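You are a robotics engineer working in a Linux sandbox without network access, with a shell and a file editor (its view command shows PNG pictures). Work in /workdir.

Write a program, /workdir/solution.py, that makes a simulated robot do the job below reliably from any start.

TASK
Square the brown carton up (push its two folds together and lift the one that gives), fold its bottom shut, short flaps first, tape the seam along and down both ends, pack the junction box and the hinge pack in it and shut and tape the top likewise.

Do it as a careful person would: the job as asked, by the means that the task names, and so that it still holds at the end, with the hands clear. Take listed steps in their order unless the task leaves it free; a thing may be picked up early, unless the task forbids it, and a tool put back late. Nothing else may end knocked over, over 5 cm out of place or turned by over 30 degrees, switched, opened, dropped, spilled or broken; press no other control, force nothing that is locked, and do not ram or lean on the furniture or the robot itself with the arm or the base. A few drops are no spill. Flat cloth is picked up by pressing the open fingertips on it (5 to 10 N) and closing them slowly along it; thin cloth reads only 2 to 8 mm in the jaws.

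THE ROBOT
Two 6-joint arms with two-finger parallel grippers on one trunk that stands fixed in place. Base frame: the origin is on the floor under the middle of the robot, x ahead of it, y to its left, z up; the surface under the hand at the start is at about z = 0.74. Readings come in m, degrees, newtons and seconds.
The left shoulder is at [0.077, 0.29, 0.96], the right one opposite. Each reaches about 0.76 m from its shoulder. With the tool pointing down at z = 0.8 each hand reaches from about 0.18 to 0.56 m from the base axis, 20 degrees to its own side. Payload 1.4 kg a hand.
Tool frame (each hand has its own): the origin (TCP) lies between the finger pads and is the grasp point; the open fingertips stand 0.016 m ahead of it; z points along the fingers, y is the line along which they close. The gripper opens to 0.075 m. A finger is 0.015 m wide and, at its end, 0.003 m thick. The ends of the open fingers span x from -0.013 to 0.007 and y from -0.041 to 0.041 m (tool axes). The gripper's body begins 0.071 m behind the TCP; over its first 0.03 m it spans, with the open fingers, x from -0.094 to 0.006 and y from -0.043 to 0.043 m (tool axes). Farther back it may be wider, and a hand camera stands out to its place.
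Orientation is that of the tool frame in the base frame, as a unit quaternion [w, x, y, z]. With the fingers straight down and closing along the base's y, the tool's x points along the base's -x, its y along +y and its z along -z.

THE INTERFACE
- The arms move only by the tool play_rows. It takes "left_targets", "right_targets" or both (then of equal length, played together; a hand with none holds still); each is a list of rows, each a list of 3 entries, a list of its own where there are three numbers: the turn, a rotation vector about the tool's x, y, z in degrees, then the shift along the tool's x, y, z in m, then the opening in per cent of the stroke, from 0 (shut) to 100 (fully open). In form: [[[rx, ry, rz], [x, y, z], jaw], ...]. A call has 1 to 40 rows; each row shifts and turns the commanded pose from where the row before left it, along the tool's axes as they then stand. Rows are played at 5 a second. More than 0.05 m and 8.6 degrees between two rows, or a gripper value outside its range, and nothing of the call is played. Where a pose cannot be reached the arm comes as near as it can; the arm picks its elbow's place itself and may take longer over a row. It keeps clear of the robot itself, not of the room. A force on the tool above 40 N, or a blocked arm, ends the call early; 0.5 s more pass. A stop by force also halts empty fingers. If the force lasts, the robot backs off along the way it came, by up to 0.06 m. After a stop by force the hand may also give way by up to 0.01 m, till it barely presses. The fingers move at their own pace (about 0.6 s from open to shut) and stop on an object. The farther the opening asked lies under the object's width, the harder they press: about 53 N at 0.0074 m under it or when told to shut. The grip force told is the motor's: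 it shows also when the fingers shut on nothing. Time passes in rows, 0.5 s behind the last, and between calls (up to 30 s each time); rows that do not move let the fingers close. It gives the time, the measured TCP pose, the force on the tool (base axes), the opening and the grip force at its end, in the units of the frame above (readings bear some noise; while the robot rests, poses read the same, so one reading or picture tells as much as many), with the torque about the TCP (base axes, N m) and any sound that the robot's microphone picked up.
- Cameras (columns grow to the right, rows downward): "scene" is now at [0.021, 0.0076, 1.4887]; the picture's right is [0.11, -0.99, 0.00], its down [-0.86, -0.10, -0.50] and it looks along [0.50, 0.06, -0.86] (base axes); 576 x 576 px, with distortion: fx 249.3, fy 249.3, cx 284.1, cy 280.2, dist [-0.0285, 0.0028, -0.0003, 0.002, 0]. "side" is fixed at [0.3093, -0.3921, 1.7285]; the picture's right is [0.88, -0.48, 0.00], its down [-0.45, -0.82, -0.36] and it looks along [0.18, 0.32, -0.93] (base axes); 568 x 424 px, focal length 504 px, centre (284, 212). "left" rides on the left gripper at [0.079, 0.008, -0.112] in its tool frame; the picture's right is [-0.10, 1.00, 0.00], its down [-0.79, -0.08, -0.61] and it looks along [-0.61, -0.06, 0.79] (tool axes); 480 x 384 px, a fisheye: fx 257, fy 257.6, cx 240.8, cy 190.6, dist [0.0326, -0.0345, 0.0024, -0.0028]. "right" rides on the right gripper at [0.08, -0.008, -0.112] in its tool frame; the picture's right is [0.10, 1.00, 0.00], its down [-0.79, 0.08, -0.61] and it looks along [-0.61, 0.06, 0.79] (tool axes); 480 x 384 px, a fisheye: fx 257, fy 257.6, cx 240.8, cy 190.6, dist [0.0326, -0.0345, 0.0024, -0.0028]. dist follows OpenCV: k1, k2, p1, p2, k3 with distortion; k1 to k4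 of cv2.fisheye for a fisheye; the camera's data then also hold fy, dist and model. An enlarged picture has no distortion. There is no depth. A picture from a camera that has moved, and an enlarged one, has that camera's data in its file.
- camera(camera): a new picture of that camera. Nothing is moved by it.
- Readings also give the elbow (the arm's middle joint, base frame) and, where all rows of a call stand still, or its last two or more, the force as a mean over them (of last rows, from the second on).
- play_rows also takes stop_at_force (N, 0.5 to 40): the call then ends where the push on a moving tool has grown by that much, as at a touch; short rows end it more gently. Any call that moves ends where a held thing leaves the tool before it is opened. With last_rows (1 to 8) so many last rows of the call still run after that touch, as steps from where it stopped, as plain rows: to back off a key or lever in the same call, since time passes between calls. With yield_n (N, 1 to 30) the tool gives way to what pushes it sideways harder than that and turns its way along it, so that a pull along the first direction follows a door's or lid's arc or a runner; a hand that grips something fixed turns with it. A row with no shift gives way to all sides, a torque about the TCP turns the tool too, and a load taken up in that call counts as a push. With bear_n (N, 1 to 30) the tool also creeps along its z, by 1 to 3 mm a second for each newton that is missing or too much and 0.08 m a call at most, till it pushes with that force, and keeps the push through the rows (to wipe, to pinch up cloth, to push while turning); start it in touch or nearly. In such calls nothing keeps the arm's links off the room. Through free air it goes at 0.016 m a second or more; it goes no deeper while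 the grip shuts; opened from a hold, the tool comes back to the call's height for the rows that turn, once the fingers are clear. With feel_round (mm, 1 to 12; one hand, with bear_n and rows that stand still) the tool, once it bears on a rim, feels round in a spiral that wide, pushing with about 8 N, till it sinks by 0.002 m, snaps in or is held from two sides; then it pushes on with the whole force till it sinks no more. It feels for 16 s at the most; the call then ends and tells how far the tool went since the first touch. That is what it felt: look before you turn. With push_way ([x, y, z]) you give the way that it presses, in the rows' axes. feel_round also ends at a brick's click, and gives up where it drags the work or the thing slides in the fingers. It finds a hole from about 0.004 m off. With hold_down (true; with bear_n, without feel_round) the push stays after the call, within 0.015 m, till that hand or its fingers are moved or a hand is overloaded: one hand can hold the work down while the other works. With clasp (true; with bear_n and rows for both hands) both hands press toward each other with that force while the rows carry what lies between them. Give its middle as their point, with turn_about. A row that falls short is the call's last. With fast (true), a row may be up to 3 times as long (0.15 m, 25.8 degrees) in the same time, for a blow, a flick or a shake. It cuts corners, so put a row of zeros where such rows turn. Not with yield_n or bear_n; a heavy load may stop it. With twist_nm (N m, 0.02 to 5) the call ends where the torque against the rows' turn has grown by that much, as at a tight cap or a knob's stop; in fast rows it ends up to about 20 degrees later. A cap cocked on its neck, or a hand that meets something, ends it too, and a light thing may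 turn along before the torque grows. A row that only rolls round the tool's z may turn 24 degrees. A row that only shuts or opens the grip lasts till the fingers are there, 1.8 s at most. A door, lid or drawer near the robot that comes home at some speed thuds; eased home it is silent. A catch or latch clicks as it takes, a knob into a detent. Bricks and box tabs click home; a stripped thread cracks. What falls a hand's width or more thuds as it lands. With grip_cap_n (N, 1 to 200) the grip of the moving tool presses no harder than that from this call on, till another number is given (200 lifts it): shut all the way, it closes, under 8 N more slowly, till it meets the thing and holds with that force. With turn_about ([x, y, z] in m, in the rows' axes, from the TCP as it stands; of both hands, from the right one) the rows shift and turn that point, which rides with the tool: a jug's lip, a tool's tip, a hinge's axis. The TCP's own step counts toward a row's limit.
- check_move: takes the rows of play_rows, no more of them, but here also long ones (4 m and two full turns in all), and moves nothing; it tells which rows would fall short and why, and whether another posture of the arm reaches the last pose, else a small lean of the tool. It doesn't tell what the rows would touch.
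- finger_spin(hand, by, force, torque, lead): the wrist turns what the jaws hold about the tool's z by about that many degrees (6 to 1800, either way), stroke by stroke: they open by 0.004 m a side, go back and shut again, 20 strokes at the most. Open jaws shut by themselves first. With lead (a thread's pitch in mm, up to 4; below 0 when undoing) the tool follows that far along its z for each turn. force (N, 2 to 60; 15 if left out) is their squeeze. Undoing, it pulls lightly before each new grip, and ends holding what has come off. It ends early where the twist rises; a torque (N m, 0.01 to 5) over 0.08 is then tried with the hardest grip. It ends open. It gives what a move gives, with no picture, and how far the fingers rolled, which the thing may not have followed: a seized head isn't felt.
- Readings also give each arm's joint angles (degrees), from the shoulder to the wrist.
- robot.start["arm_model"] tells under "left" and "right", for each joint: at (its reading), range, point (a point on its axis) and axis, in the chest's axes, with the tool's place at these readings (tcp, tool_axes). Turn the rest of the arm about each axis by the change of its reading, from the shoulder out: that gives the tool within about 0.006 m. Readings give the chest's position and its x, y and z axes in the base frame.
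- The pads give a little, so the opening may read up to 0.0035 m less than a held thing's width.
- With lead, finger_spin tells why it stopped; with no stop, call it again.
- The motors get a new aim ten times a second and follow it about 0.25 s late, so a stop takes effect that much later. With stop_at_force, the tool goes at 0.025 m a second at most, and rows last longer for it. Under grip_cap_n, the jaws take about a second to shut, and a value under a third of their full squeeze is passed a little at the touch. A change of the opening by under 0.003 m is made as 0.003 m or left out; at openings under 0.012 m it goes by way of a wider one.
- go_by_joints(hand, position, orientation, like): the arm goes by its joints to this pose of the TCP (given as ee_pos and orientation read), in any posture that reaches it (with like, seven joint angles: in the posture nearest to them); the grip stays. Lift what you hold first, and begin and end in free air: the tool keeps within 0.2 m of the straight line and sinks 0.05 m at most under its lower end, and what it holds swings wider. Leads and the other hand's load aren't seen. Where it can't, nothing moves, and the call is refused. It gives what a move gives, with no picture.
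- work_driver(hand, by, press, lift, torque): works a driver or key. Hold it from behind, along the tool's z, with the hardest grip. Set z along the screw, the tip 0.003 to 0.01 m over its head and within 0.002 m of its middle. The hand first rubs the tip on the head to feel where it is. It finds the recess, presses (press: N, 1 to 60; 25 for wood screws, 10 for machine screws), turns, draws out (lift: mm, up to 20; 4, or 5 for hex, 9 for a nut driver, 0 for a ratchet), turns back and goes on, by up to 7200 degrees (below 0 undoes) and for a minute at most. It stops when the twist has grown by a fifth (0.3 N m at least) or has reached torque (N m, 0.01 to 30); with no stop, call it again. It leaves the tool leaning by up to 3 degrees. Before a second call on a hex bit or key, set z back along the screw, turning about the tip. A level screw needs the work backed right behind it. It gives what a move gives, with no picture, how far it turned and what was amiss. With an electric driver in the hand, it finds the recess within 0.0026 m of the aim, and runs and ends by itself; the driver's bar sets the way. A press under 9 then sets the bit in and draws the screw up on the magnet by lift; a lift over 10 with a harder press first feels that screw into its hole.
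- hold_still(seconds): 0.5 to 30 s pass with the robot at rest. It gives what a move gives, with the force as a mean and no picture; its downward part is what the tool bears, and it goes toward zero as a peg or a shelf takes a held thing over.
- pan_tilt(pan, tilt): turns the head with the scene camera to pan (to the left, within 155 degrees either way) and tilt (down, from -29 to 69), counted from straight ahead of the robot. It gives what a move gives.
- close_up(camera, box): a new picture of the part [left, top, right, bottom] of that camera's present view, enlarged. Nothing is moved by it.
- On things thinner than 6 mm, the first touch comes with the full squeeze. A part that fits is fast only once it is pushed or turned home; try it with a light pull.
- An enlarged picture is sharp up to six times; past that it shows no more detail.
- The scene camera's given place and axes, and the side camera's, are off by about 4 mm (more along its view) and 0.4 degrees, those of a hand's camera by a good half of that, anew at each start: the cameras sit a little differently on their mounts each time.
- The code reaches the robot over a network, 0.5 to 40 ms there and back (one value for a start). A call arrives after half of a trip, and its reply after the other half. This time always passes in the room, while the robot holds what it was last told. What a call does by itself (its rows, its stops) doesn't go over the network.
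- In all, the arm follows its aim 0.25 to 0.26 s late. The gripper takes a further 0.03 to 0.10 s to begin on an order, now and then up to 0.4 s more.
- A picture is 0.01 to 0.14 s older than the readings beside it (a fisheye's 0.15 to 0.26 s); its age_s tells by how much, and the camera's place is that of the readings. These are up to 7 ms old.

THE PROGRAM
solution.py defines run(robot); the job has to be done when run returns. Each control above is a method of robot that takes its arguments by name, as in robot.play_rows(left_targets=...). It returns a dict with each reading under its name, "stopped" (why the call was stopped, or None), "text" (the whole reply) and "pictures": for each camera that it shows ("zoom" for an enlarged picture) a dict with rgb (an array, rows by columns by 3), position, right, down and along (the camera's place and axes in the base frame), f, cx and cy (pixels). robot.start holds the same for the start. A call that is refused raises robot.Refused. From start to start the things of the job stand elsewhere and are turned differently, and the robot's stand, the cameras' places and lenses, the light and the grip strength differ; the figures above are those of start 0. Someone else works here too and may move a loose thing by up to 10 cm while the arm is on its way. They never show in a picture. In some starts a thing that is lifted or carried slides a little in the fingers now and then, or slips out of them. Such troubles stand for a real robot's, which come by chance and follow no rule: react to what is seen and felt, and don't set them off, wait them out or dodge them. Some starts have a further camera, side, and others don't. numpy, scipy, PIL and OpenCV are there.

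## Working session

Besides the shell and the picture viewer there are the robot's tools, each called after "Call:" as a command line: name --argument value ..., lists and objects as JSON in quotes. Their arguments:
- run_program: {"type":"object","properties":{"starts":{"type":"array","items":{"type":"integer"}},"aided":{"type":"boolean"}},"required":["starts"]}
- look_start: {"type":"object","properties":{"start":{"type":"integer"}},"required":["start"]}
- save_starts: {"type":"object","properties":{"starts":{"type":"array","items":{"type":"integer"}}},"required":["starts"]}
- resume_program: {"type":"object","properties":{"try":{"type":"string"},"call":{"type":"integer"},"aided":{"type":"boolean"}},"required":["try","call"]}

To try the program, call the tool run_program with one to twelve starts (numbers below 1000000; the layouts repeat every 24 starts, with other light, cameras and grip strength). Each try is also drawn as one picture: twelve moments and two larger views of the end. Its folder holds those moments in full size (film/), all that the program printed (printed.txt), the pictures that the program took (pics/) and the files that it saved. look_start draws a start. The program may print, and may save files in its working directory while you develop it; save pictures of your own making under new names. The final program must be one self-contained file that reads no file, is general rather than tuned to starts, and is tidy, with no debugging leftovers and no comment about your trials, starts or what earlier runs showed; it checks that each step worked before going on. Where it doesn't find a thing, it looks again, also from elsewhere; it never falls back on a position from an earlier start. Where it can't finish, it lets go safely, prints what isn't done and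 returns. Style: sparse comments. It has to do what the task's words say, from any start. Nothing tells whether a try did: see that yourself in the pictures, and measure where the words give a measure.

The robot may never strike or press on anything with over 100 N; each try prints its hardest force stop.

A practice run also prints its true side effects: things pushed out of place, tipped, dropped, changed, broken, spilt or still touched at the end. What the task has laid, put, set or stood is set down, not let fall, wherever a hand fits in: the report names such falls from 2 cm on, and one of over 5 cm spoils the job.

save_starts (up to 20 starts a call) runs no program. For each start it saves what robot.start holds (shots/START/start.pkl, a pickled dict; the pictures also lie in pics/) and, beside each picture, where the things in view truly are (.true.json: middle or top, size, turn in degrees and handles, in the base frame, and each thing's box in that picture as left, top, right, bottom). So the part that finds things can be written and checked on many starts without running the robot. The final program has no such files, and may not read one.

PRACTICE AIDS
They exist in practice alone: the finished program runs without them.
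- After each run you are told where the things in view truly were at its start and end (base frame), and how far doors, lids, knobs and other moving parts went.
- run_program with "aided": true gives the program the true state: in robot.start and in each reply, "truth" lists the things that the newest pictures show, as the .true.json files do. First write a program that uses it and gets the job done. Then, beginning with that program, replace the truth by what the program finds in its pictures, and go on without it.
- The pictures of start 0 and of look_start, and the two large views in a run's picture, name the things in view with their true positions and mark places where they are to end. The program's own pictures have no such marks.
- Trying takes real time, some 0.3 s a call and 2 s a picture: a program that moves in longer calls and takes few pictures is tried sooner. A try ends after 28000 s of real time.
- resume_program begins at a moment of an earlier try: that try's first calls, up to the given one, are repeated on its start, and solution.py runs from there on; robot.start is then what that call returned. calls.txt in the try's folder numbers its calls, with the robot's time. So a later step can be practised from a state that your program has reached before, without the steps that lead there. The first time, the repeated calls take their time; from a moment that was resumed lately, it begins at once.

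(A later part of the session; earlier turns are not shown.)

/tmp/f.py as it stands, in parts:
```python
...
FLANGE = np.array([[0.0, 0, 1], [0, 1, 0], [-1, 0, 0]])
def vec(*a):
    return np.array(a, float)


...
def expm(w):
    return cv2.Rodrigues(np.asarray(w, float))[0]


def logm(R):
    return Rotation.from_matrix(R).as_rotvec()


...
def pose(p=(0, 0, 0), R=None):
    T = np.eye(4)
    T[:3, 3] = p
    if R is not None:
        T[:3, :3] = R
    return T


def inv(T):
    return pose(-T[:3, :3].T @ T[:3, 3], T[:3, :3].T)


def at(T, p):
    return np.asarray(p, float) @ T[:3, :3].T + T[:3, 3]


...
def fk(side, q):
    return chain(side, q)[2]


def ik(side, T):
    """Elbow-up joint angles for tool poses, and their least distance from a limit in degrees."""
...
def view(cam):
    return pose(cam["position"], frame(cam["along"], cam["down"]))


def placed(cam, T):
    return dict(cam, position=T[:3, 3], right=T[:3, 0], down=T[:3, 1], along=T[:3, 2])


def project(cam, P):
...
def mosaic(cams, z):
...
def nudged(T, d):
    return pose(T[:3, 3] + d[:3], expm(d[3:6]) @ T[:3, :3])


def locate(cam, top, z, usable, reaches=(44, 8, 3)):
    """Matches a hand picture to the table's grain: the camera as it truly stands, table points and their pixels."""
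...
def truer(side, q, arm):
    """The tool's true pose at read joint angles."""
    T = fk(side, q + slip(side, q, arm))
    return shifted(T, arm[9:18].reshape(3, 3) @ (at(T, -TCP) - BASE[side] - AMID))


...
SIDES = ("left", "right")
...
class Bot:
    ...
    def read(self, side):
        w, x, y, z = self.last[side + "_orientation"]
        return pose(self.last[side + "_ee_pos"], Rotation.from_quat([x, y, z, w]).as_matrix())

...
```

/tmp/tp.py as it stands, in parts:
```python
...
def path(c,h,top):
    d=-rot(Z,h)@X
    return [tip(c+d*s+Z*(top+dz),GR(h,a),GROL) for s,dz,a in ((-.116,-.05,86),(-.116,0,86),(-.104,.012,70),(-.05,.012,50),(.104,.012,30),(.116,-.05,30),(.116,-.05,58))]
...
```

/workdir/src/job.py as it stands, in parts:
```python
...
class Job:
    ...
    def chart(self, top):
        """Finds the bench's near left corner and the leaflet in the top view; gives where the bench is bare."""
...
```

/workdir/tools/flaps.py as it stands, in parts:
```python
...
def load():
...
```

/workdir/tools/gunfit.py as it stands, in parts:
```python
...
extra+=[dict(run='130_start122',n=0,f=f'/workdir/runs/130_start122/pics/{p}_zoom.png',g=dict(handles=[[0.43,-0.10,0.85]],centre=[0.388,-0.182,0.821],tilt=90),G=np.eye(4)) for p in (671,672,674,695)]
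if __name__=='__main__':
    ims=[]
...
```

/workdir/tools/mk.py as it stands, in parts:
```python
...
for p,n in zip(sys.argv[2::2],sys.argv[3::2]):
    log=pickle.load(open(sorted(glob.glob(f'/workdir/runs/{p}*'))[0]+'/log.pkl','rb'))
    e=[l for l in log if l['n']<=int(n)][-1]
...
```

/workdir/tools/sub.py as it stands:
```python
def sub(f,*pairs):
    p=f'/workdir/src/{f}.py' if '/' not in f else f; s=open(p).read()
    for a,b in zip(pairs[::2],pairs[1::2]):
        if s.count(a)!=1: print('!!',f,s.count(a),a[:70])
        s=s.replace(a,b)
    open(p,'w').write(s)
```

```bash
cd /workdir && for d in runs/123_start75 runs/126_start99 runs/134_start3; do echo $d; grep -m3 "see" $d/out.txt | cut -c1-200; grep -E "table|hook|rubbed|pinch" $d/out.txt | head -14 | cut -c1-150; done; sed -n 60,136p src/eye.py; sed -n 220,229p src/eye.py; sed -n 1,20p src/kin.py; sed -n 81,142p src/kin.py
```

```text
runs/123_start75
[43] see [ 0.53 -0.188] -80 err [-4 4 -1] [0 0 0] a 1/2 f [0 0 0 0]/[0 0 0 0]
[80] see [ 0.53 -0.188] -80 err [-4 4 -1] [0 0 0] a 1/2 f [0 0 0 0]/[0 0 0 0]
[85] see [ 0.494 -0.141] -86 err [-4 4 -1] [0 0 0] a 1/2 f [0 0 0 0]/[0 0 0 0]
89 table 44 -0.1 K497,-145,808 ypr-86,0,0 a2 L9,17,-68 F-2,1,15 o0 R56,-104,-48 F-7,-1,12 o75
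91 hook -113 -0.9 R49,-89,-45 F-3,-1,2 o75
92 hook -111 1.8 R50,-88,-42 F-2,0,-2 o75
93 hook -111 2.3 R51,-88,-42 F-4,0,1 o75
94 hook -110 2.1 R53,-87,-42 F-6,-1,2 o75
95 rubbed f0,1,-6,0,0,0,0,0 R54,-86,-30 F-4,-1,-6 o75
97 pinch K514,-141,810 ypr-83,1,-2 a2 f0,1,-38,0,2,2,-1,-1 R48,-101,-22 F5,2,-5 o3
120 pinch K564,-64,853 ypr-82,-1,-26 a88 R-4,-95,78 F-4,0,0 o3
158 pinch K494,-53,851 ypr-101,0,-90 a88 f-1,91,-3,93,0,1,2,1 L-71,-39,-33 F0,-1,5 o0 R73,-91,58 F-1,-1,2 o3
169 pinch K493,-51,851 ypr-102,0,-90 a88 L-72,-42,0 F0,-1,5 o0 R65,-96,-87 F-1,-1,1 o3
355 pinch K503,-147,821 ypr8,0,31 a90 L-4,77,67 F-3,3,1 o3
441 pinch K483,-42,782 ypr-106,0,90 a90 L-68,40,31 F0,0,5 o0 R74,86,-58 F-1,-1,3 o3
452 pinch K483,-35,782 ypr-104,0,90 a90 L-69,38,3 F-1,0,5 o0 R65,98,83 F-2,-2,1 o3
runs/126_start99
[43] see [ 0.53 -0.189] -80 err [-4 3 1] [0 0 0] a 1/2 f [0 0 0 0]/[0 0 0 0]
[95] see [ 0.53 -0.189] -80 err [-4 3 1] [0 0 0] a 1/2 f [0 0 0 0]/[0 0 0 0]
[100] see [ 0.489 -0.143] -84 err [-3 3 1] [0 0 0] a 1/2 f [0 0 0 0]/[0 0 0 0]
104 table 44 -1.4 K492,-146,804 ypr-84,0,0 a2 L12,14,-66 F-4,0,14 o0 R55,-106,-48 F-10,1,16 o75
106 hook -112 0.2 R51,-89,-43 F-3,0,2 o75
107 hook -111 2.8 R53,-87,-40 F-2,0,-1 o75
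108 hook -110 2.9 R53,-87,-40 F-4,0,1 o75
109 hook -108 2.5 R54,-85,-40 F-5,-1,1 o75
110 rubbed f0,0,-7,0,0,0,0,0 R55,-84,-29 F-5,-2,-6 o75
112 pinch K508,-140,806 ypr-80,1,-2 a2 f0,0,-39,0,2,2,-1,-1 R49,-100,-21 F7,3,-8 o3
135 pinch K558,-71,851 ypr-82,-2,-26 a88 R-2,-92,78 F-3,0,-1 o3
173 pinch K493,-58,847 ypr-102,0,-90 a88 f-1,90,-3,92,0,1,2,-1 L-71,-41,-31 F0,-1,5 o0 R71,-96,59 F-1,-1,2 o3
184 pinch K493,-56,847 ypr-102,0,-90 a88 L-71,-42,2 F0,0,6 o0 R65,-99,-87 F-1,-1,2 o3
413 pinch K504,-161,818 ypr4,0,31 a89 L-4,76,69 F-3,3,1 o3
539 pinch K484,-44,778 ypr-105,0,90 a89 L-70,41,32 F1,-1,5 o0 R73,91,-56 F-1,-1,2 o3
550 pinch K485,-39,778 ypr-102,0,90 a89 L-70,39,1 F0,0,5 o0 R67,102,82 F-3,-2,1 o3
runs/134_start3
[43] see [ 0.532 -0.188] -80 err [-2 4 1] [0 0 0] a 2/2 f [0 0 0 0]/[0 0 0 0]
[80] see [ 0.531 -0.188] -80 err [-2 4 1] [0 0 0] a 2/2 f [0 0 0 0]/[0 0 0 0]
[85] see [ 0.492 -0.146] -83 err [-2 4 1] [0 0 0] a 2/2 f [0 0 0 0]/[0 0 0 0]
89 table 44 -0.2 K494,-150,806 ypr-83,0,0 a2 L12,18,-66 F-2,1,14 o0 R53,-103,-47 F-17,1,25 o75
91 hook -114 -0.9 R50,-89,-42 F-2,1,2 o75
92 hook -113 2.0 R52,-87,-39 F-2,1,0 o75
93 hook -112 2.0 R53,-87,-39 F-3,-2,1 o75
94 hook -110 2.1 R54,-85,-38 F-6,-2,3 o75
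95 rubbed f0,1,-7,0,0,0,0,0 R55,-83,-28 F-5,-1,-6 o75
97 pinch K509,-144,808 ypr-80,0,-2 a2 f0,1,-39,0,2,2,-1,-1 R49,-98,-21 F5,2,-5 o3
120 pinch K558,-64,849 ypr-83,0,-27 a90 f0,1,-24,0,2,1,-1,0 R21,-96,83 F-4,0,-1 o3
158 pinch K498,-48,849 ypr-106,0,-90 a88 f0,91,-2,89,-1,1,3,0 L-75,-42,-39 F0,-1,5 o0 R70,-97,60 F-1,-1,3 o3
169 pinch K497,-48,849 ypr-106,0,-90 a88 f0,91,32,85,0,1,2,0 L-74,-44,1 F0,0,6 o0 R65,-102,-84 F-3,-1,2 o3


def nudged(T, d):
    return pose(T[:3, 3] + d[:3], expm(d[3:6]) @ T[:3, :3])


def locate(cam, top, z, usable, reaches=(44, 8, 3)):
    """Matches a hand picture to the table's grain: the camera as it truly stands, table points and their pixels."""
    G, ref, half = grid(z), grain(top), 16
    for reach in reaches:
        image, seen = sample(cam, G)
        ray = G - cam["position"]
        seen &= np.linalg.norm(ray, axis=-1) < 2.2 * abs(ray[0, 0, 2])
        good = cv2.erode((seen & usable).astype(np.uint8), np.ones((2 * half, 2 * half), np.uint8))
        mine, m = grain(image), half + reach
        a, b = [], []
        for i in range(m, G.shape[0] - m, 14):
            for j in range(m, G.shape[1] - m, 14):
                if not good[i, j]:
                    continue
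                score = cv2.matchTemplate(ref[i - m:i + m + 1, j - m:j + m + 1], mine[i - half:i + half + 1, j - half:j + half + 1], cv2.TM_CCOEFF_NORMED)
                p, q = np.unravel_index(score.argmax(), score.shape)
                if score[p, q] > (0.55 if reach > 10 else 0.75) and 0 < p < 2 * reach and 0 < q < 2 * reach:
                    peak = [(s[2] - s[0]) / (4 * s[1] - 2 * s[0] - 2 * s[2] + 1e-9) for s in (score[p - 1:p + 2, q], score[p, q - 1:q + 2])]
                    a.append(G[i, j])
                    b.append(G[i, j] + CELL * vec(p - reach + peak[0], q - reach + peak[1], 0))
        if len(a) < 15:
            return None
        a, b = np.array(a), np.array(b)
        keep = cv2.findHomography(a[:, :2] * 1000, b[:, :2] * 1000, cv2.RANSAC, 3 if reach > 10 else 1.2)[1].ravel() > 0
        if keep.sum() < 15:
            return None
        points, pixels, V = b[keep], project(cam, a[keep]), view(cam)
        fit = least_squares(lambda d: np.r_[(project(placed(cam, nudged(V, d)), points) - pixels).ravel(), d[:3] * 50, d[3:] * 10], np.zeros(6), loss="soft_l1")
        cam = placed(cam, nudged(V, fit.x))
    return cam, points, pixels


def truer(side, q, arm):
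    """The tool's true pose at read joint angles."""
    T = fk(side, q + slip(side, q, arm))
    return shifted(T, arm[9:18].reshape(3, 3) @ (at(T, -TCP) - BASE[side] - AMID))


def joints(side, T, arm):
    q = ik(side, shifted(T, -arm[9:18].reshape(3, 3) @ (at(T, -TCP) - BASE[side] - AMID)))[0]
    return q - slip(side, q - slip(side, q - arm[:6], arm), arm)


def calibrate(scene, z, shots, doubt):
    """Fits the scene camera's place, the table's height, each arm's errors and its camera's mount to matched pictures."""
    arms = [np.r_[vec(0.01, 0.01, 0.015), k * vec(0.05, 0.04, 0.05), [0.009 * k] * 3, [0.005 * k] * 9, [0.002] * 3, [0.004] * 3] for k in doubt]
    spread = np.r_[[0.004] * 3, [0.007] * 3, 0.01, *arms, ([0.0008] * 3 + [0.003] * 3) * len(shots)]

    def errors(x, side, q, mount, cam, points, pixels):
        eye, some = scene["position"] + x[:3], slice(None, None, len(points) // 30 + 1)
        ray = (points[some] - scene["position"]) @ expm(x[3:6]).T
        T = nudged(truer(side, q, x[7:]), x[31:]) @ nudged(mount, x[25:])
        return (project(placed(cam, T), eye + ray * (z + x[6] - eye[2]) / ray[:, 2:]) - pixels[some]).ravel() / 0.35

    x = np.zeros(len(spread))
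    for n in range(5):
        H, g = np.diag(spread ** -2), x / spread ** 2
        for i, shot in enumerate(shots):
            mine = np.r_[:7, 7 + 24 * SIDES.index(shot[0]) + np.arange(24), 55 + 6 * i + np.arange(6)]
            r = errors(x[mine], *shot)
            J = np.array([errors(x[mine] + d, *shot) - r for d in np.eye(len(mine)) * 1e-6]) / 1e-6
            weighed = J / np.hypot(1, r / 3 * (n > 1))
            H[np.ix_(mine, mine)] += weighed @ J.T
            g[mine] += weighed @ r
        x -= np.linalg.solve(H, g)
    return placed(scene, nudged(view(scene), x)), z + x[6], dict(left=x[7:31], right=x[31:55])


TINTS = dict(wood=(0, 0), card=(0.045, 0.14), tape=(0.29, 0.62), red=(0.62, -0.14), grey=(-0.11, -0.125), blue=(-0.3, -0.38))




def slip(side, q, arm):
    """How far the joints truly stand from their readings: offsets, droop, and a shift of the tool as far as the posture allows."""
    points, axes, T = chain(side, q)
    J = np.c_[np.cross(axes, T[:3, 3] - points), axes]
    step = J @ np.linalg.solve(J.T @ J + 0.007 * np.eye(6), np.r_[arm[6:9], 0, 0, 0])
    return arm[:6] + droop(q) + step / max(1, abs(step).max() / 0.08)


import re
from contextlib import contextmanager, suppress

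import numpy as np
import cv2
from scipy.spatial.transform import Rotation
from scipy.optimize import least_squares, minimize

X, Y, Z = np.eye(3)
BASE = {"left": np.array([0.06, 0.3, 0.96]), "right": np.array([0.06, -0.3, 0.96])}
UPPER, FORE, FORE_BEND, WRIST = 0.264, np.hypot(0.245, 0.06), np.arctan2(0.06, 0.245), 0.074
REACH = UPPER + FORE - 0.006
TCP = np.array([0.044, 0.0, 0.1663])
LOW = np.radians([-148, -88, -64, -88, -88, -118])
HIGH = np.radians([148, 118, 85, 88, 88, 118])
SLIP = {side: np.zeros(6) for side in BASE}
AMID = np.array([0.4, 0, 0.1])
FLANGE = np.array([[0.0, 0, 1], [0, 1, 0], [-1, 0, 0]])


def chain(side, q):
    """Joint origins, joint axes and the tool pose at joint angles q."""
    R = expm(Z * q[0])
    p = BASE[side]
    points, axes = [p], [Z]
    for step, axis, angle in (((0.02, 0, 0), Y, q[1]), ((0, 0, UPPER), Y, q[2]), ((0.245, 0, 0.06), Y, q[3]),
                              ((WRIST, 0, 0), -Z, q[4]), ((0, 0, 0), X, q[5])):
        p = p + R @ step
        points.append(p)
        axes.append(R @ axis)
        R = R @ expm(axis * angle)
    R = R @ FLANGE
    return np.array(points), np.array(axes), pose(p + R @ TCP, R)


def fk(side, q):
    return chain(side, q)[2]


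def ik(side, T):
    """Elbow-up joint angles for tool poses, and their least distance from a limit in degrees."""
    w = T[..., :3, 3] - T[..., :3, :3] @ TCP - BASE[side]
    yaw = np.arctan2(w[..., 1], w[..., 0])
    R, c, s = T[..., :3, :3] @ FLANGE.T, np.cos(yaw)[..., None], np.sin(yaw)[..., None]
    ahead, aside = c * R[..., 0, :] + s * R[..., 1, :], c * R[..., 1, :] - s * R[..., 0, :]
    pitch = (np.arctan2(-R[..., 2, 0], ahead[..., 0]) + np.pi / 2) % (2 * np.pi) - np.pi / 2
    swing = -np.arcsin(np.clip(aside[..., 0], -1, 1))
    roll = np.arctan2(-aside[..., 2], aside[..., 1])
    r = np.hypot(w[..., 0], w[..., 1]) - 0.02 - WRIST * np.cos(pitch)
    h = w[..., 2] + WRIST * np.sin(pitch)
    d = np.hypot(r, h)
    elbow = np.arccos(np.clip((np.minimum(d, REACH) ** 2 - UPPER ** 2 - FORE ** 2) / (2 * UPPER * FORE), -1, 1))
    q2 = np.arctan2(r, h) - np.arctan2(FORE * np.sin(elbow), UPPER + FORE * np.cos(elbow))
    q3 = elbow + FORE_BEND - np.pi / 2
    q = np.stack([yaw, q2, q3, pitch - q2 - q3, swing, roll], -1)
    off_trunk = np.maximum(BASE[side][0] + (r + 0.02) * np.cos(yaw) - 0.2, h - 0.02)
    return q, np.minimum(np.degrees(np.minimum(q - SLIP[side] - LOW, HIGH + SLIP[side] - q)).min(-1), np.minimum(REACH - d, off_trunk) * 500)


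STIFF = vec(75, 75, 75, 9, 9, 9)
TIP = vec(0, 0, 0.016)


def tip(p, R, point=TIP):
    return pose(p - R @ point, R)


def levers(side, q, point):
    points, axes, T = chain(side, q)
    return np.cross(axes, at(T, point) - points)


def pressing(side, T, force, point=TIP):
    """The command that makes the soft joints exert `force` at a tool point while the tool stays at T."""
    q = ik(side, T)[0]
    return fk(side, q + levers(side, q, point) @ force / STIFF)


def droop(q):
    return vec(0, 0, 0, 0.018 * np.cos(q[1:4].sum()), 0, 0)
```

View /workdir/runs/143_start123/film.png

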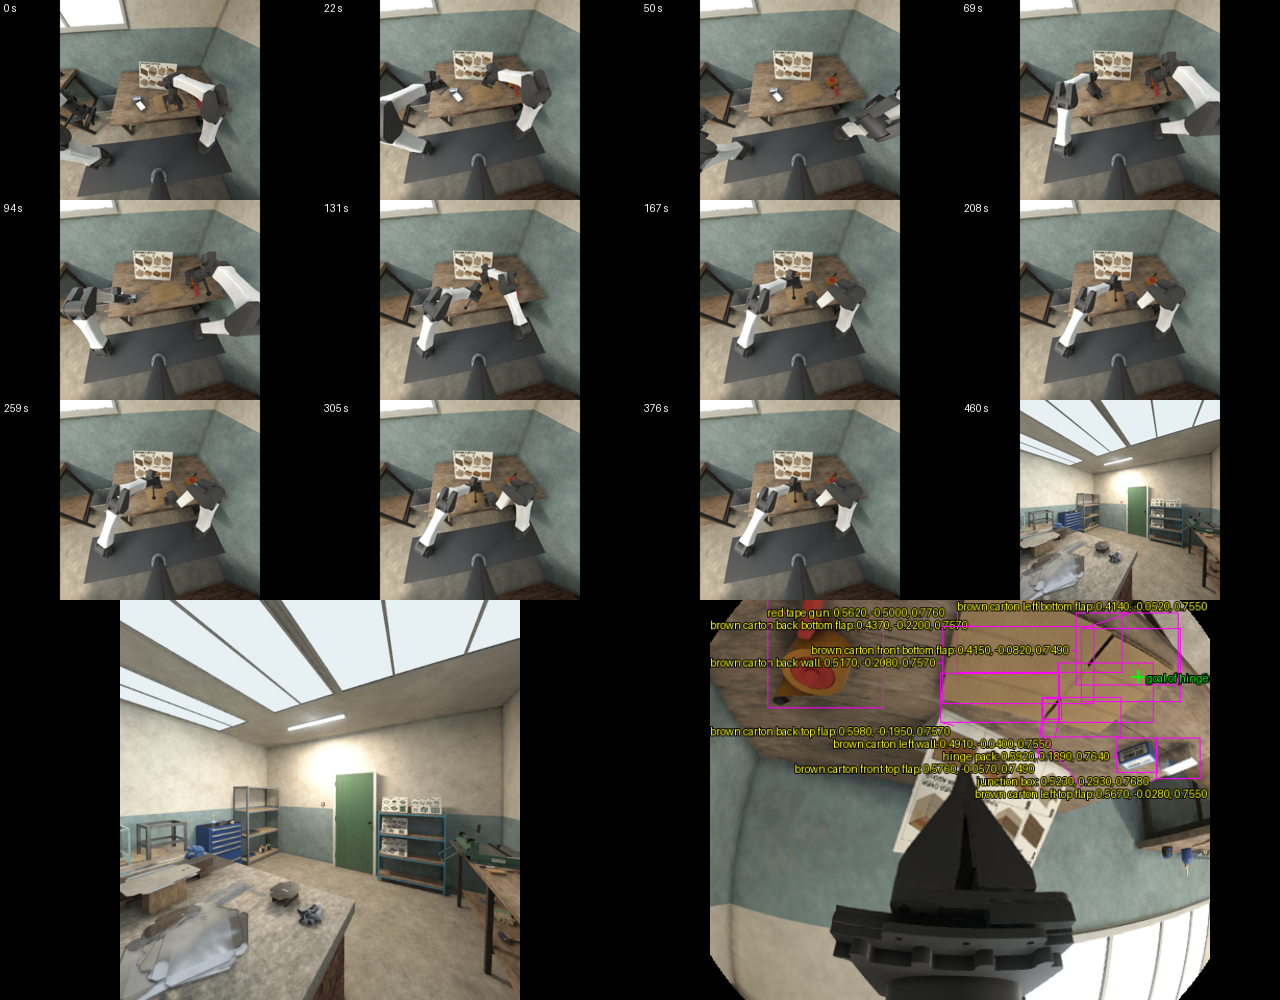

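```bash
cd /workdir && cat > /tmp/q.py <<'E'
import pickle,sys
exec(''.join(open(f'/workdir/src/{n}.py').read() for n in ('kin','eye')))
np.set_printoptions(precision=1,suppress=True,linewidth=200)
for run,ns in (('143_start123',range(87,94)),('134_start3',range(86,92)),('126_start99',range(101,107))):
    log=pickle.load(open(f'/workdir/runs/{run}/log.pkl','rb'))
    print(run, (log[-1]['offset']['right'][6:]*1000).round(1))
    for l in log:
        if l['n'] in ns:
            r=l['r']; w,x,y,z=r['right_orientation']; T=pose(r['right_ee_pos'],Rotation.from_quat([x,y,z,w]).as_matrix())
            q=ik('right',T)[0]; qs=ik('right',np.array(l['sent']['right']))[0]
            H=truer('right',q,l['offset']['right'])
            print(l['n'],np.degrees(q),np.degrees(q-qs),r['right_force'],r['right_torque'],at(H,vec(0,.0375,.016))*1000,at(np.array(l['cmd']['right']),vec(0,.0375,.016))*1000, at(T,vec(0,.0375,.016))*1000)
E
python3 /tmp/q.py
```

```text
143_start123 [  1.6  -1.7   4.7 -69.2  12.8  12.6  -0.5  -0.5 -14.    6.8  -3.8 -17.7   0.7   1.    1.1   5.5   0.2  -0.5]
88 [ 32.9  12.2  66.9 -39.8  20.1 -68.6] [ 0.2 -0.8 -0.7  2.  -0.2  1. ] [-0.3, -0.1, 2.2] [-0.01, 0.13, 0.0] [ 369.2 -210.3  777. ] [ 372.7 -209.   779.9] [ 385.8 -194.1  799.9]
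89 [ 32.8  12.3  67.  -40.5  19.9 -68.6] [ 0.2 -0.7 -0.6  1.3 -0.4  1. ] [0.6, 0.3, 2.3] [0.05, 0.05, -0.01] [ 370.6 -209.4  777.5] [ 372.7 -209.   779.9] [ 387.1 -193.4  800.7]
90 [ 32.7  22.2  67.8 -57.8  22.  -70.5] [ 0.3 -2.7 -0.3 -3.5  2.3 -0.8] [-5.7, -0.9, 13.5] [-0.02, 0.56, 0.08] [ 391.7 -205.3  766.3] [ 372.7 -209.   745.9] [ 405.5 -191.6  793.2]
91 [ 32.4  15.2  66.8 -44.2  20.1 -69.3] [-0.1 -0.8  0.5  0.9  0.7  0.3] [-2.9, -0.6, 1.9] [0.0, 0.03, -0.08] [ 376.7 -209.   772.5] [ 372.7 -209.   770.9] [ 393.1 -193.6  796.4]
92 [ 31.8  16.6  64.3 -43.5  19.5 -69.8] [ 0.5 -0.9  0.4 -0.9  0.9  0.8] [-2.2, 0.0, 1.8] [0.05, -0.05, -0.07] [ 386.9 -205.2  772.8] [ 383.6 -207.8  770.9] [ 404.1 -190.1  796.8]
93 [ 31.5  16.8  63.8 -44.7  19.6 -70.4] [ 0.4 -1.   0.5  1.6 -0.7  0.6] [-2.7, 0.4, 1.7] [0.03, 0.07, -0.02] [ 393.8 -203.2  776.9] [ 392.7 -204.8  776.4] [ 410.7 -188.6  801.8]
134_start3 [ 35.8  -0.2 -12.5 -77.7  12.9  15.   -1.2  -3.  -22.3   7.9  -6.5 -12.   -1.2   1.4  -0.5   5.8  -2.6  -0.6]
87 [ 32.9  11.8  73.8 -46.8  19.8 -69.9] [ 0.1 -0.4 -0.2  1.1 -0.6  0.6] [-0.5, -0.2, 2.6] [0.05, 0.08, 0.0] [ 369.5 -219.   759.6] [ 374.4 -217.   763.8] [ 363.8 -208.9  791.5]
88 [ 32.9  11.8  73.9 -47.4  19.8 -69.8] [ 0.1 -0.4 -0.1  0.5 -0.6  0.7] [0.5, -0.9, 2.0] [0.03, 0.11, 0.02] [ 371.3 -217.9  760.9] [ 374.4 -217.   763.8] [ 365.5 -207.9  793.2]
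89 [ 32.9  23.9  74.9 -61.3  20.2 -70.9] [ 0.7 -2.1  1.6  0.8  1.   0.3] [-17.1, 0.8, 25.3] [0.04, 1.52, 0.01] [ 372.1 -219.6  733.5] [ 374.4 -217.   729.8] [ 365.  -210.8  767.6]
90 [ 32.5  21.1  73.4 -57.8  19.3 -70.7] [ 0.3 -0.7  0.4  0.3  0.5  0.5] [-1.8, 0.1, 1.6] [0.03, -0.04, -0.02] [ 380.1 -213.4  741.6] [ 374.4 -217.   739.6] [ 373.2 -204.4  776.1]
91 [ 31.3  21.9  71.1 -55.2  18.5 -71.2] [ 0.4 -0.8  0.6 -0.4  0.6  1. ] [-1.5, 0.6, 2.1] [0.08, -0.05, -0.08] [ 385.9 -214.7  738.7] [ 385.3 -215.6  739.6] [ 380.8 -205.8  772.5]
126_start99 [ 33.1  -2.  -14.  -80.5  16.1  17.4  -1.1  -2.  -20.8   8.6  -8.7 -14.2   3.1   2.1  -3.2   5.6  -0.3  -1.1]
102 [ 35.2  11.8  73.4 -45.6  21.8 -67.6] [-0.  -0.9 -0.2  1.5 -0.9  0.6] [0.2, 0.1, 0.9] [0.02, 0.08, 0.0] [ 365.  -213.7  759.1] [ 369.3 -211.9  761.8] [ 359.6 -201.4  791. ]
103 [ 35.3  11.8  73.3 -46.1  21.9 -67.5] [ 0.  -0.8 -0.3  1.  -0.8  0.7] [0.2, 0.3, 3.0] [0.01, 0.04, -0.03] [ 366.6 -212.5  760. ] [ 369.3 -211.9  761.8] [ 361.  -200.3  792.3]
104 [ 35.7  23.8  74.8 -59.5  23.1 -67.5] [ 0.4 -2.1  0.9  1.6  0.6  0. ] [-10.3, 0.8, 16.0] [-0.02, 0.97, 0.06] [ 366.2 -215.5  730.4] [ 369.3 -211.9  727.8] [ 356.7 -204.4  764.6]
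105 [ 35.4  21.4  73.5 -57.3  22.1 -67.9] [ 0.3 -1.2  0.5  0.7  0.7  0.6] [-1.3, 0.5, 3.3] [-0.04, 0.0, -0.07] [ 374.6 -208.5  738.6] [ 369.3 -211.9  735.3] [ 365.4 -197.3  773.7]
106 [ 33.9  22.8  71.3 -56.1  21.1 -69.2] [ 0.4 -0.7  0.7 -1.3  0.7  0.5] [-3.0, 0.3, 2.0] [0.01, -0.08, -0.05] [ 382.8 -209.2  735.5] [ 380.3 -210.7  735.3] [ 375.1 -198.3  770.6]
```

```bash
cd /workdir && ls tools && grep -l "fake" tools/* && sed -n 1,60p $(grep -l "fake" tools/*.py | head -1)
```

```text
berth.py
data.py
dry.py
ends.py
final.py
flaps.py
fr.py
fric.py
goods.py
gunfit.py
guns.py
gunset.py
last.sh
layouts.pkl
lib.py
mk.py
mklay.py
mont.py
off.py
ortho.py
park.py
put.py
roll.py
s1.py
s2.py
s3.py
sub.py
sum.py
tips.py
```

```bash
cd /workdir && grep -rl "fake" --include=*.py . | grep -v runs/ | head; cat tools/off.py | head -60; cat tools/lib.py | head -40; ls runs/143_start123/pics | head -70; head -45 runs/143_start123/calls.txt | cut -c1-120
```

```text
./src/job.py
./src_bak_136/job.py
./src_bak_121/job.py
./src_bak_130/job.py
./src_bak_127/job.py
./src_bak_102/job.py
exec(open('/workdir/tools/lib.py').read())
import glob
class Fake:
    Refused=Exception
    def __init__(s,r): s.start=r
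def offline(prefix,n):
    global RESUME
    log=pickle.load(open(sorted(glob.glob(f'/workdir/runs/{prefix}*'))[0]+'/log.pkl','rb'))
    RESUME=[l for l in log if l['n']<=n][-1]
    b,j=begin(Fake(dict(RESUME['r'],pictures={})))
    b.fresh=set(RESUME['fresh'])
    return b,j
def logof(prefix):
    return pickle.load(open(sorted(glob.glob(f'/workdir/runs/{prefix}*'))[0]+'/log.pkl','rb'))
def truths(n):
    T={}
    for f in glob.glob(f'/workdir/shots/{n}/pics/*.true.json'):
        d=json.load(open(f))
        for t in (d if isinstance(d,list) else d.get('things',[])): T[t['name']]=t
    return T
exec(''.join(open(f'/workdir/src/{n}.py').read() for n in ('kin','eye','box','plan','bot','job','move','goods','square','turn','shut','tape','work','dev')))
000_left.json
000_left.png
000_right.json
000_right.png
000_scene.json
000_scene.png
000_side.json
000_side.png
003_scene.json
003_scene.png
004_zoom.json
004_zoom.png
005_zoom.json
005_zoom.png
006_zoom.json
006_zoom.png
008_left.json
008_left.png
009_right.json
009_right.png
012_left.json
012_left.png
013_right.json
013_right.png
016_left.json
016_left.png
017_right.json
017_right.png
019_left.json
019_left.png
020_right.json
020_right.png
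023_left.json
023_left.png
024_right.json
024_right.png
026_left.json
026_left.png
027_right.json
027_right.png
030_left.json
030_left.png
031_right.json
031_right.png
033_left.json
033_left.png
034_right.json
034_right.png
037_left.json
037_left.png
038_right.json
038_right.png
041_left.json
041_left.png
042_right.json
042_right.png
045_zoom.json
045_zoom.png
046_zoom.json
046_zoom.png
047_zoom.json
047_zoom.png
048_zoom.json
048_zoom.png
049_zoom.json
049_zoom.png
050_zoom.json
050_zoom.png
051_zoom.json
051_zoom.png
1 3.4 s play_rows
2 4.5 s pan_tilt
3 4.5 s camera
4 4.5 s close_up
5 4.5 s close_up
6 4.5 s close_up
7 8.9 s play_rows
8 9.0 s camera
9 9.6 s camera
10 11.8 s play_rows
11 11.8 s camera
12 12.3 s camera
13 15.3 s play_rows
14 15.3 s camera
15 15.7 s camera
16 18.2 s play_rows
17 18.2 s camera
18 18.7 s camera
19 21.8 s play_rows
20 21.8 s camera
21 22.3 s camera
22 25.2 s play_rows
23 25.2 s camera
24 25.6 s camera
25 29.1 s play_rows
26 29.2 s camera
27 29.5 s camera
28 32.1 s play_rows
29 32.1 s camera
30 32.5 s camera
31 35.8 s play_rows
32 35.8 s camera
33 36.4 s camera
34 42.0 s play_rows
35 42.0 s camera
36 42.5 s camera
37 50.0 s play_rows
38 50.1 s close_up
39 50.4 s close_up
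40 50.7 s close_up
41 51.7 s close_up
42 52.9 s close_up
43 53.5 s close_up
44 53.8 s close_up
45 58.2 s play_rows
```

```bash
cd /workdir && cat runs/143_start123/pics/008_left.json | head -c 900; echo; cat runs/143_start123/pics/004_zoom.json | head -c 600; echo; cat > tools/shots.py <<'E'
import sys,glob
exec(open('/workdir/tools/lib.py').read())
from multiprocessing import Pool
def load(f):
    d=json.load(open(f[:-4]+'.json')); d={k:(np.array(v) if isinstance(v,list) else v) for k,v in d.items()}
    d['rgb']=cv2.imread(f)[...,::-1].copy(); return d
def make(run):
    out=f'/workdir/cal/{os.path.basename(run)}.pkl'
    if os.path.exists(out): return
    pics=[p for p in sorted(glob.glob(run+'/pics/*.png')) if '/000_' not in p]
    log={l['n']:l for l in pickle.load(open(run+'/log.pkl','rb'))}
    calls=[l.split() for l in open(run+'/calls.txt')]
    moves=[int(a[0]) for a,b in zip(calls,calls[1:]) if a[3]=='play_rows' and b[3]=='camera'][:10]
    j=Job.__new__(Job); j.z=0.74
    scene=load(pics[0]); cams=[scene]+[placed({k:c[k] for k in ("rgb","f","cx","cy")},view(scene)) for c in map(load,pics[1:4])]
    top=mosaic(cams,j.z); bare=cv2.medianBlur(np.uint8(j.chart(top)),9)>0
    shots,slips=[],{s:[] for s in SIDES}
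    for i,n in enumerate(moves):
        for k,s in enumerate(SIDES):
            cam=load(pics[4+2*i+k]); r=log[n]['r']; w,x,y,z=r[s+'_orientation']
            T=pose(r[s+'_ee_pos'],Rotation.from_quat([x,y,z,w]).as_matrix())
            q,mount=ik(s,T)[0],inv(T)@view(cam)
            guess=placed(cam,fk(s,q+np.mean(slips[s] or [0],0))@mount)
            found=locate(guess,top,j.z,bare,(30 if slips[s] else 80,8,3))
            if found:
                cam=dict(cam); cam['rgb']=np.zeros((1,1,3)); shots.append((s,q,mount,cam,*found[1:])); slips[s].append(ik(s,view(found[0])@inv(mount))[0]-q)
    doubt=[max(1,np.linalg.norm(logm(fk(s,np.mean(slips[s],0))[:3,:3]@FLANGE.T))/0.055) for s in SIDES]
    scene.pop('rgb')
    pickle.dump(dict(scene=scene,shots=shots,doubt=doubt,slips=slips,truth=log[moves[-1]]['truth'],got=log[max(log)]['offset']),open(out,'wb'))
def safe(r):
    try: make(r)
    except Exception as e: print(r,repr(e))
os.makedirs('/workdir/cal',exist_ok=True)
runs=[r for p in sys.argv[1:] for r in sorted(glob.glob(f'/workdir/runs/{p}*')) if os.path.exists(r+'/log.pkl') and os.path.isdir(r+'/pics')]
with Pool(4) as p: p.map(safe,runs)
E
nproc; time python3 tools/shots.py 143_start123 134_start3 126_start99 123_start75; ls cal
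```

```text
{"position": [0.3322, 0.1246, 1.0062], "right": [0.0957, 0.9951, 0.0237], "down": [0.5971, -0.0765, 0.7986], "along": [0.7965, -0.0622, -0.6015], "f": 257.0, "cx": 240.8, "cy": 190.6, "fy": 257.6, "dist": [0.0326, -0.0345, 0.0024, -0.0028], "model": "fisheye", "age_s": 0.17}
{"position": [0.0224, -0.0121, 1.4908], "right": [-0.1745, -0.9847, 0.0], "down": [-0.8355, 0.1481, -0.5291], "along": [0.521, -0.0923, -0.8486], "f": 898.9, "cx": 598.6, "cy": 275.0, "age_s": 0.038}
2
123_start75.pkl
126_start99.pkl
134_start3.pkl
143_start123.pkl
real	0m20.121s
user	0m34.886s
sys	0m3.158s
```

```bash
cd /workdir && cat > tools/calib.py <<'E'
import sys,glob
exec(open('/workdir/tools/lib.py').read())
np.set_printoptions(precision=1)
def calib(scene, z, shots, doubt, N=5, x0=None, verbose=False):
    arms = [np.r_[vec(0.01, 0.01, 0.015), k * vec(0.05, 0.04, 0.05), [0.009 * k] * 3, [0.005 * k] * 9, [0.002] * 3, [0.004] * 3] for k in doubt]
    spread = np.r_[[0.004] * 3, [0.007] * 3, 0.01, *arms, ([0.0008] * 3 + [0.003] * 3) * len(shots)]
    def errors(x, side, q, mount, cam, points, pixels):
        eye, some = scene["position"] + x[:3], slice(None, None, len(points) // 30 + 1)
        ray = (points[some] - scene["position"]) @ expm(x[3:6]).T
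        T = nudged(truer(side, q, x[7:]), x[31:]) @ nudged(mount, x[25:])
        return (project(placed(cam, T), eye + ray * (z + x[6] - eye[2]) / ray[:, 2:]) - pixels[some]).ravel() / 0.35
    x = np.zeros(len(spread))
    if x0 is not None: x[:55]=x0[:55]
    for n in range(N):
        H, g = np.diag(spread ** -2), x / spread ** 2; c=0
        for i, shot in enumerate(shots):
            mine = np.r_[:7, 7 + 24 * SIDES.index(shot[0]) + np.arange(24), 55 + 6 * i + np.arange(6)]
            r = errors(x[mine], *shot); c+=(18*(np.hypot(1,r/3)-1)).sum()
            J = np.array([errors(x[mine] + d, *shot) - r for d in np.eye(len(mine)) * 1e-6]) / 1e-6
            weighed = J / np.hypot(1, r / 3 * (n > 1))
            H[np.ix_(mine, mine)] += weighed @ J.T
            g[mine] += weighed @ r
        if verbose: print(n,round(c),round(((x/spread)[:55]**2).sum()),round(((x/spread)[55:]**2).sum()),x[:7]*1000,x[37:41]*1000)
        x -= np.linalg.solve(H, g)
    return x
if __name__=='__main__':
  for f in sys.argv[1:]:
    d=pickle.load(open(f'/workdir/cal/{f}.pkl','rb')); print(f,d['doubt'])
    x=calib(d['scene'],0.74,d['shots'],d['doubt'],10,verbose=True)
    for i,s in enumerate(d['shots']):
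        if s[0]=='right': print('  ',len(s[4]),np.degrees(s[1]),x[55+6*i:61+6*i]*1000)
    print(np.degrees(d['slips']['right']))
E
python3 tools/calib.py 143_start123 134_start3
```

```text
143_start123 [np.float64(1.3430533396059359), np.float64(3.3476080769266443)]
0 228496 0 0 [0. 0. 0. 0. 0. 0. 0.] [0. 0. 0. 0.]
1 51795 69 271 [ 1.9  5.2  3.9 -3.4  7.3  0.9  6.2] [ 41.3  -7.9 -25.1 -87.3]
2 54767 49 215 [-5.   5.5  3.4 -3.1  3.  -5.1 11.6] [ 13.4  -1.8  22.6 -78.7]
3 55560 65 182 [ -8.8   0.8   9.1  -3.7   3.4 -10.1  20. ] [  8.7 -10.3  -6.  -74.5]
4 26800 45 176 [-1.4  5.6  0.3 -3.6  2.6 -0.1  6.3] [ 36.   -3.2 -13.3 -77.4]
5 55513 38 177 [-6.   5.8  1.7 -3.2  3.2 -6.3  9.9] [  1.6  -1.7   4.7 -69.2]
6 29818 45 179 [-1.2  5.7  0.7 -3.9  3.5 -0.7  6.7] [ 37.4  -4.1 -14.4 -77.3]
7 55598 38 176 [-6.   5.7  1.7 -3.2  3.2 -6.4  9.9] [  1.8  -1.1   5.1 -69.9]
8 29794 45 179 [-1.2  5.7  0.7 -3.9  3.5 -0.8  6.6] [ 37.3  -4.4 -14.6 -76.8]
9 55639 39 177 [-6.1  5.7  1.7 -3.2  3.2 -6.4  9.9] [  1.9  -1.    5.1 -70.1]
   162 [ 3.3 21.   2.9 50.6  1.   4.2] [-1.   1.5  0.9  4.9  2.2  0.3]
   157 [ 15.8 -15.9  33.1  42.4  -1.9  -3.8] [-1.3 -0.6  0.4 -2.  -2.2 -0.5]
   73 [-33.8  18.3  11.2  58.9 -19.5 -82.7] [ 2.3  0.2  0.4 -1.4 -2.6  0.1]
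   73 [ -14.9   40.   -16.8   68.4   -5.  -100.3] [-1.9 -0.3  0.8  1.7  6.  -6.1]
   69 [ 18.7  10.5  22.2  12.4   6.2 -43.8] [ 3.2  0.3 -1.5 -2.5 -6.6  0.2]
   67 [ 24.2  23.5   7.4  37.6 -27.9 -65.3] [-0.5 -1.   0.1 -2.5 -0.  -0.9]
   37 [20.4 24.2 15.3 10.  -6.  -2.2] [-0.2  0.1  0.5 -0.5 -3.6  4.1]
   48 [-22.3  34.5  -3.7  66.3 -44.  -35. ] [-0.8 -1.2 -0.7 -1.4  1.9  1.9]
   66 [-14.7  14.4  19.6  39.2 -11.2  41.8] [ 0.6  0.  -1.4  1.7  1.2 -1.8]
   41 [-17.8  15.   55.2 -29.6 -17.8 -94.5] [-0.4  0.8  0.5  0.4 -1.3  1.9]
[[-1.3  7.7 -8.  10.8 -2.3 -2.7]
 [-4.4  9.4 -3.7  4.8 -3.5 -5.5]
 [ 2.4  8.3 -8.5  9.  -2.1  1.1]
 [-0.5  7.1 -9.5 12.4 -2.2 -1.5]
 [-3.6  9.7 -8.1  8.7 -4.2 -4.5]
 [-3.2  7.9 -8.9 13.1 -2.1 -4.8]
 [-2.5  7.9 -8.6 11.8 -3.2 -4.1]
 [ 0.5  6.8 -8.5 10.6 -2.  -0.6]
 [ 0.4  8.9 -8.2  9.7 -1.8 -1. ]
 [ 1.5  9.3 -9.1  9.6 -0.4 -0.7]]
134_start3 [np.float64(1.3598805056319645), np.float64(3.1777569593862345)]
0 253574 0 0 [0. 0. 0. 0. 0. 0. 0.] [0. 0. 0. 0.]
1 47317 86 296 [-1.   4.9  4.8 -8.   4.4  1.7 -8.3] [ 37.2  -4.3 -27.5 -90.7]
2 53171 68 230 [-10.6   2.3   1.   -7.3   1.3  -5.9  -6.6] [ -3.8  -2.3  -4.8 -93.5]
3 19779 51 205 [-4.1  4.7  2.5 -8.1  1.7 -0.1 -6.1] [ 35.4   0.1 -12.6 -77.4]
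4 53797 42 207 [-7.8  3.3  2.8 -7.5  1.4 -3.9 -4.2] [  1.6  -2.1   4.4 -68.5]
5 22594 50 208 [-3.5  4.6  2.4 -8.3  1.6  0.7 -6.2] [ 35.8  -0.2 -12.5 -77.7]
6 54301 42 205 [-7.8  3.4  2.8 -7.5  1.4 -4.  -4.1] [  1.5  -1.7   4.3 -68.3]
7 22589 50 208 [-3.5  4.6  2.4 -8.3  1.6  0.7 -6.3] [ 35.8  -0.2 -12.4 -77.7]
8 54430 42 205 [-7.8  3.4  2.8 -7.5  1.4 -4.  -4.1] [  1.5  -1.6   4.3 -68.3]
9 22590 50 208 [-3.5  4.6  2.4 -8.3  1.6  0.7 -6.3] [ 35.8  -0.2 -12.4 -77.7]
   186 [ 3.2 21.   2.9 50.9  1.   4.2] [-1.5  1.   1.6  3.6  4.7 -0.8]
   143 [ 15.6 -15.8  32.7  42.9  -2.2  -3.8] [ 0.2 -0.4 -0.3 -0.1 -1.6 -0.4]
   74 [-33.7  18.   11.2  59.1 -19.7 -82.5] [-0.   0.5  1.1  1.3 -2.3  1.2]
   72 [-14.4  39.8 -16.8  68.5  -4.9 -99.4] [-0.3  0.   0.2  0.9  5.3 -6.4]
   68 [ 19.   10.4  21.8  13.    6.2 -43.7] [ 2.7  0.4 -1.6 -2.3 -6.2 -2.1]
   80 [ 24.1  23.5   7.2  37.8 -28.1 -65.2] [-1.  -1.5  0.3 -4.1  0.1 -1.8]
   48 [20.3 24.3 15.  10.5 -6.2 -2.4] [-0.5  0.8  0.5 -1.4 -3.5  5.2]
   52 [-22.6  34.3  -3.3  66.4 -44.1 -34.8] [-0.1 -1.3 -1.4 -1.  -0.  -0.8]
   69 [-14.6  14.1  19.8  39.  -11.1  42. ] [ 0.8 -0.2 -1.4  0.6  1.   0.5]
   36 [-17.8  15.   55.1 -30.1 -17.9 -94.4] [ 0.1  0.6  0.7  0.4 -2.   2.9]
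[[ 0.3  6.5 -8.2 12.1 -2.2 -0.7]
 [-1.8  9.1 -5.5  6.5 -2.7 -2.7]
 [ 4.8  4.2 -4.9  8.3 -2.7  4. ]
 [ 1.8  2.5 -3.9 10.9 -2.7  1. ]
 [-1.1  7.9 -7.9 10.1 -2.7 -2.1]
 [-1.3  5.7 -7.9 12.7 -2.  -2.1]
 [-0.8  6.2 -9.  13.3 -2.3 -2.3]
 [ 2.   3.2 -4.6  8.2 -2.9  2. ]
 [ 1.7  7.  -7.8 11.  -1.8  0.5]
 [ 4.   4.6 -5.8 10.4  0.3  1.8]]
```

```bash
cd /workdir && python3 - <<'E'
exec(open('tools/sub.py').read())
sub('/workdir/tools/calib.py',"N=5, x0=None, verbose=False","N=5, x0=None, verbose=False, gain=lambda n:1","x -= np.linalg.solve(H, g)","x -= np.linalg.solve(H, g)*gain(n)","10,verbose=True)","14,verbose=True,gain=lambda n:1 if n<1 else 0.5)")
E
python3 tools/calib.py 143_start123 134_start3 | grep -v '^ \[\|^\[\['; (timeout 560 python3 tools/shots.py 143_ 135_ 134_ 127_ 126_ ; ls cal | wc -l)
```

```text
143_start123 [np.float64(1.3430533396059359), np.float64(3.3476080769266443)]
0 228496 0 0 [0. 0. 0. 0. 0. 0. 0.] [0. 0. 0. 0.]
1 51795 69 271 [ 1.9  5.2  3.9 -3.4  7.3  0.9  6.2] [ 41.3  -7.9 -25.1 -87.3]
2 34962 51 219 [-1.6  5.3  3.6 -3.3  5.2 -2.1  8.9] [ 27.3  -4.8  -1.2 -83. ]
3 15187 43 155 [-3.7  6.3  3.3 -2.9  4.  -3.6 10.3] [ 31.   -2.5  -3.3 -78.3]
4 24126 41 151 [-4.9  7.5  3.7 -2.9  3.4 -4.7 12.4] [ 15.9   1.6   0.3 -70.9]
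5 14696 40 166 [-2.9  6.4  1.9 -3.5  3.3 -2.5  9.4] [ 26.7  -1.4  -7.1 -71.8]
6 6235 38 158 [-4.5  6.   3.  -3.4  2.9 -4.  11.8] [ 29.   -0.5  -3.6 -69.6]
7 3049 39 151 [-5.6  6.7  3.9 -3.2  2.8 -5.1 13.5] [ 30.2   0.2  -0.5 -63.7]
8 23392 38 153 [-5.7  6.1  3.  -3.2  2.9 -5.1 11.8] [ 15.1  -1.7  -4.5 -68.2]
9 13576 38 163 [-3.5  5.7  1.7 -3.7  3.  -2.8  9.1] [ 25.9  -2.8  -8.6 -71.2]
10 6199 36 171 [-5.4  4.2  1.8 -3.6  2.9 -4.6  9.6] [ 26.   -4.2  -6.  -67.6]
11 3552 39 161 [-4.9  6.9  2.3 -3.3  2.9 -4.8 10.9] [ 27.7  -1.3  -4.7 -69.4]
12 1718 39 153 [-5.7  7.3  3.5 -3.2  2.8 -5.4 13.1] [ 29.6  -0.   -1.5 -63.7]
13 23412 38 155 [-5.8  6.4  2.9 -3.2  2.8 -5.3 11.7] [ 14.6  -1.5  -4.1 -68.1]
   162 [ 3.3 21.   2.9 50.6  1.   4.2] [-0.9  1.6  1.4  4.1  2.6  0.5]
   157 [ 15.8 -15.9  33.1  42.4  -1.9  -3.8] [-0.6 -0.5  0.  -1.3 -2.2 -0.7]
   73 [-33.8  18.3  11.2  58.9 -19.5 -82.7] [ 1.3  0.2  0.6 -0.8 -1.7  1.3]
   73 [ -14.9   40.   -16.8   68.4   -5.  -100.3] [-1.1 -0.3  0.4  3.3  5.4 -7.2]
   69 [ 18.7  10.5  22.2  12.4   6.2 -43.8] [ 2.6  0.2 -1.5 -2.  -5.1  0.7]
   67 [ 24.2  23.5   7.4  37.6 -27.9 -65.3] [-0.7 -1.2  0.5 -4.9  0.2 -1.5]
   37 [20.4 24.2 15.3 10.  -6.  -2.2] [-0.2  0.4  0.2  0.  -3.   4.1]
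   48 [-22.3  34.5  -3.7  66.3 -44.  -35. ] [-0.6 -1.1 -0.8 -1.1  1.4  0.6]
   66 [-14.7  14.4  19.6  39.2 -11.2  41.8] [ 0.3 -0.3 -1.5  0.9  1.1 -0.6]
   41 [-17.8  15.   55.2 -29.6 -17.8 -94.5] [ 0.   0.8  0.6 -0.9 -3.5  1.1]
134_start3 [np.float64(1.3598805056319645), np.float64(3.1777569593862345)]
0 253574 0 0 [0. 0. 0. 0. 0. 0. 0.] [0. 0. 0. 0.]
1 47317 86 296 [-1.   4.9  4.8 -8.   4.4  1.7 -8.3] [ 37.2  -4.3 -27.5 -90.7]
2 29349 69 245 [-5.8  3.6  2.9 -7.6  2.8 -2.1 -7.4] [ 16.7  -3.3 -16.1 -92.1]
3 15605 61 217 [-5.   3.7  3.1 -7.7  2.2 -1.3 -5.7] [ 24.4  -2.3 -15.8 -89.4]
4 6937 55 215 [-6.2  3.1  3.7 -7.7  1.8 -2.3 -4.6] [ 26.9  -3.5 -11.7 -84. ]
5 27056 49 216 [-7.   3.1  3.5 -7.5  1.5 -3.1 -4. ] [ 14.5  -0.9  -3.8 -77.8]
6 12983 48 214 [-5.2  3.7  2.7 -7.8  1.5 -1.1 -5.3] [ 25.1  -0.6  -8.1 -75.7]
7 5846 43 212 [-6.9  2.1  3.  -7.7  1.3 -2.6 -4.5] [ 25.9  -2.   -5.9 -69.7]
8 2720 41 201 [-7.3  2.6  3.9 -7.4  1.2 -3.2 -2.9] [ 27.4  -1.9  -4.4 -66.6]
9 1078 43 192 [-7.7  4.1  4.7 -7.2  1.1 -3.5 -1.1] [ 30.1   0.7  -2.3 -63.2]
10 21579 43 192 [-7.6  3.8  4.2 -7.2  1.1 -3.3 -2. ] [ 14.9   0.1  -3.3 -66.2]
11 9989 44 201 [-5.8  4.1  2.9 -7.7  1.1 -1.4 -4.3] [ 24.6  -0.1  -7.9 -71. ]
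12 6259 48 195 [-6.3  4.9  2.4 -7.4  1.2 -2.2 -4.9] [ 26.9   0.2  -9.  -73.4]
13 3631 45 204 [-6.9  4.6  2.6 -7.4  1.1 -2.8 -4.2] [ 28.1   0.7  -6.6 -70.3]
   186 [ 3.2 21.   2.9 50.9  1.   4.2] [-0.1  1.2  0.9  3.4  4.4 -0.5]
   143 [ 15.6 -15.8  32.7  42.9  -2.2  -3.8] [ 0.1 -0.4 -0.1  0.5 -2.5 -0.8]
   74 [-33.7  18.   11.2  59.1 -19.7 -82.5] [ 0.6  0.4  0.7  0.6 -2.1  1. ]
   72 [-14.4  39.8 -16.8  68.5  -4.9 -99.4] [-0.6 -0.2  0.5  1.6  5.2 -6.5]
   68 [ 19.   10.4  21.8  13.    6.2 -43.7] [ 1.6  0.4 -1.1 -2.2 -4.5 -1.3]
   80 [ 24.1  23.5   7.2  37.8 -28.1 -65.2] [-1.  -1.9  0.2 -5.5  0.1 -2.8]
   48 [20.3 24.3 15.  10.5 -6.2 -2.4] [ 0.1  1.1  0.3 -2.2 -3.6  4.2]
   52 [-22.6  34.3  -3.3  66.4 -44.1 -34.8] [-0.5 -1.1 -1.1  0.4 -1.   0. ]
   69 [-14.6  14.1  19.8  39.  -11.1  42. ] [-0.4 -0.3 -1.   0.8  1.3  0.7]
   36 [-17.8  15.   55.1 -30.1 -17.9 -94.4] [ 0.5  0.6  0.5  0.6 -2.6  3. ]
53
```

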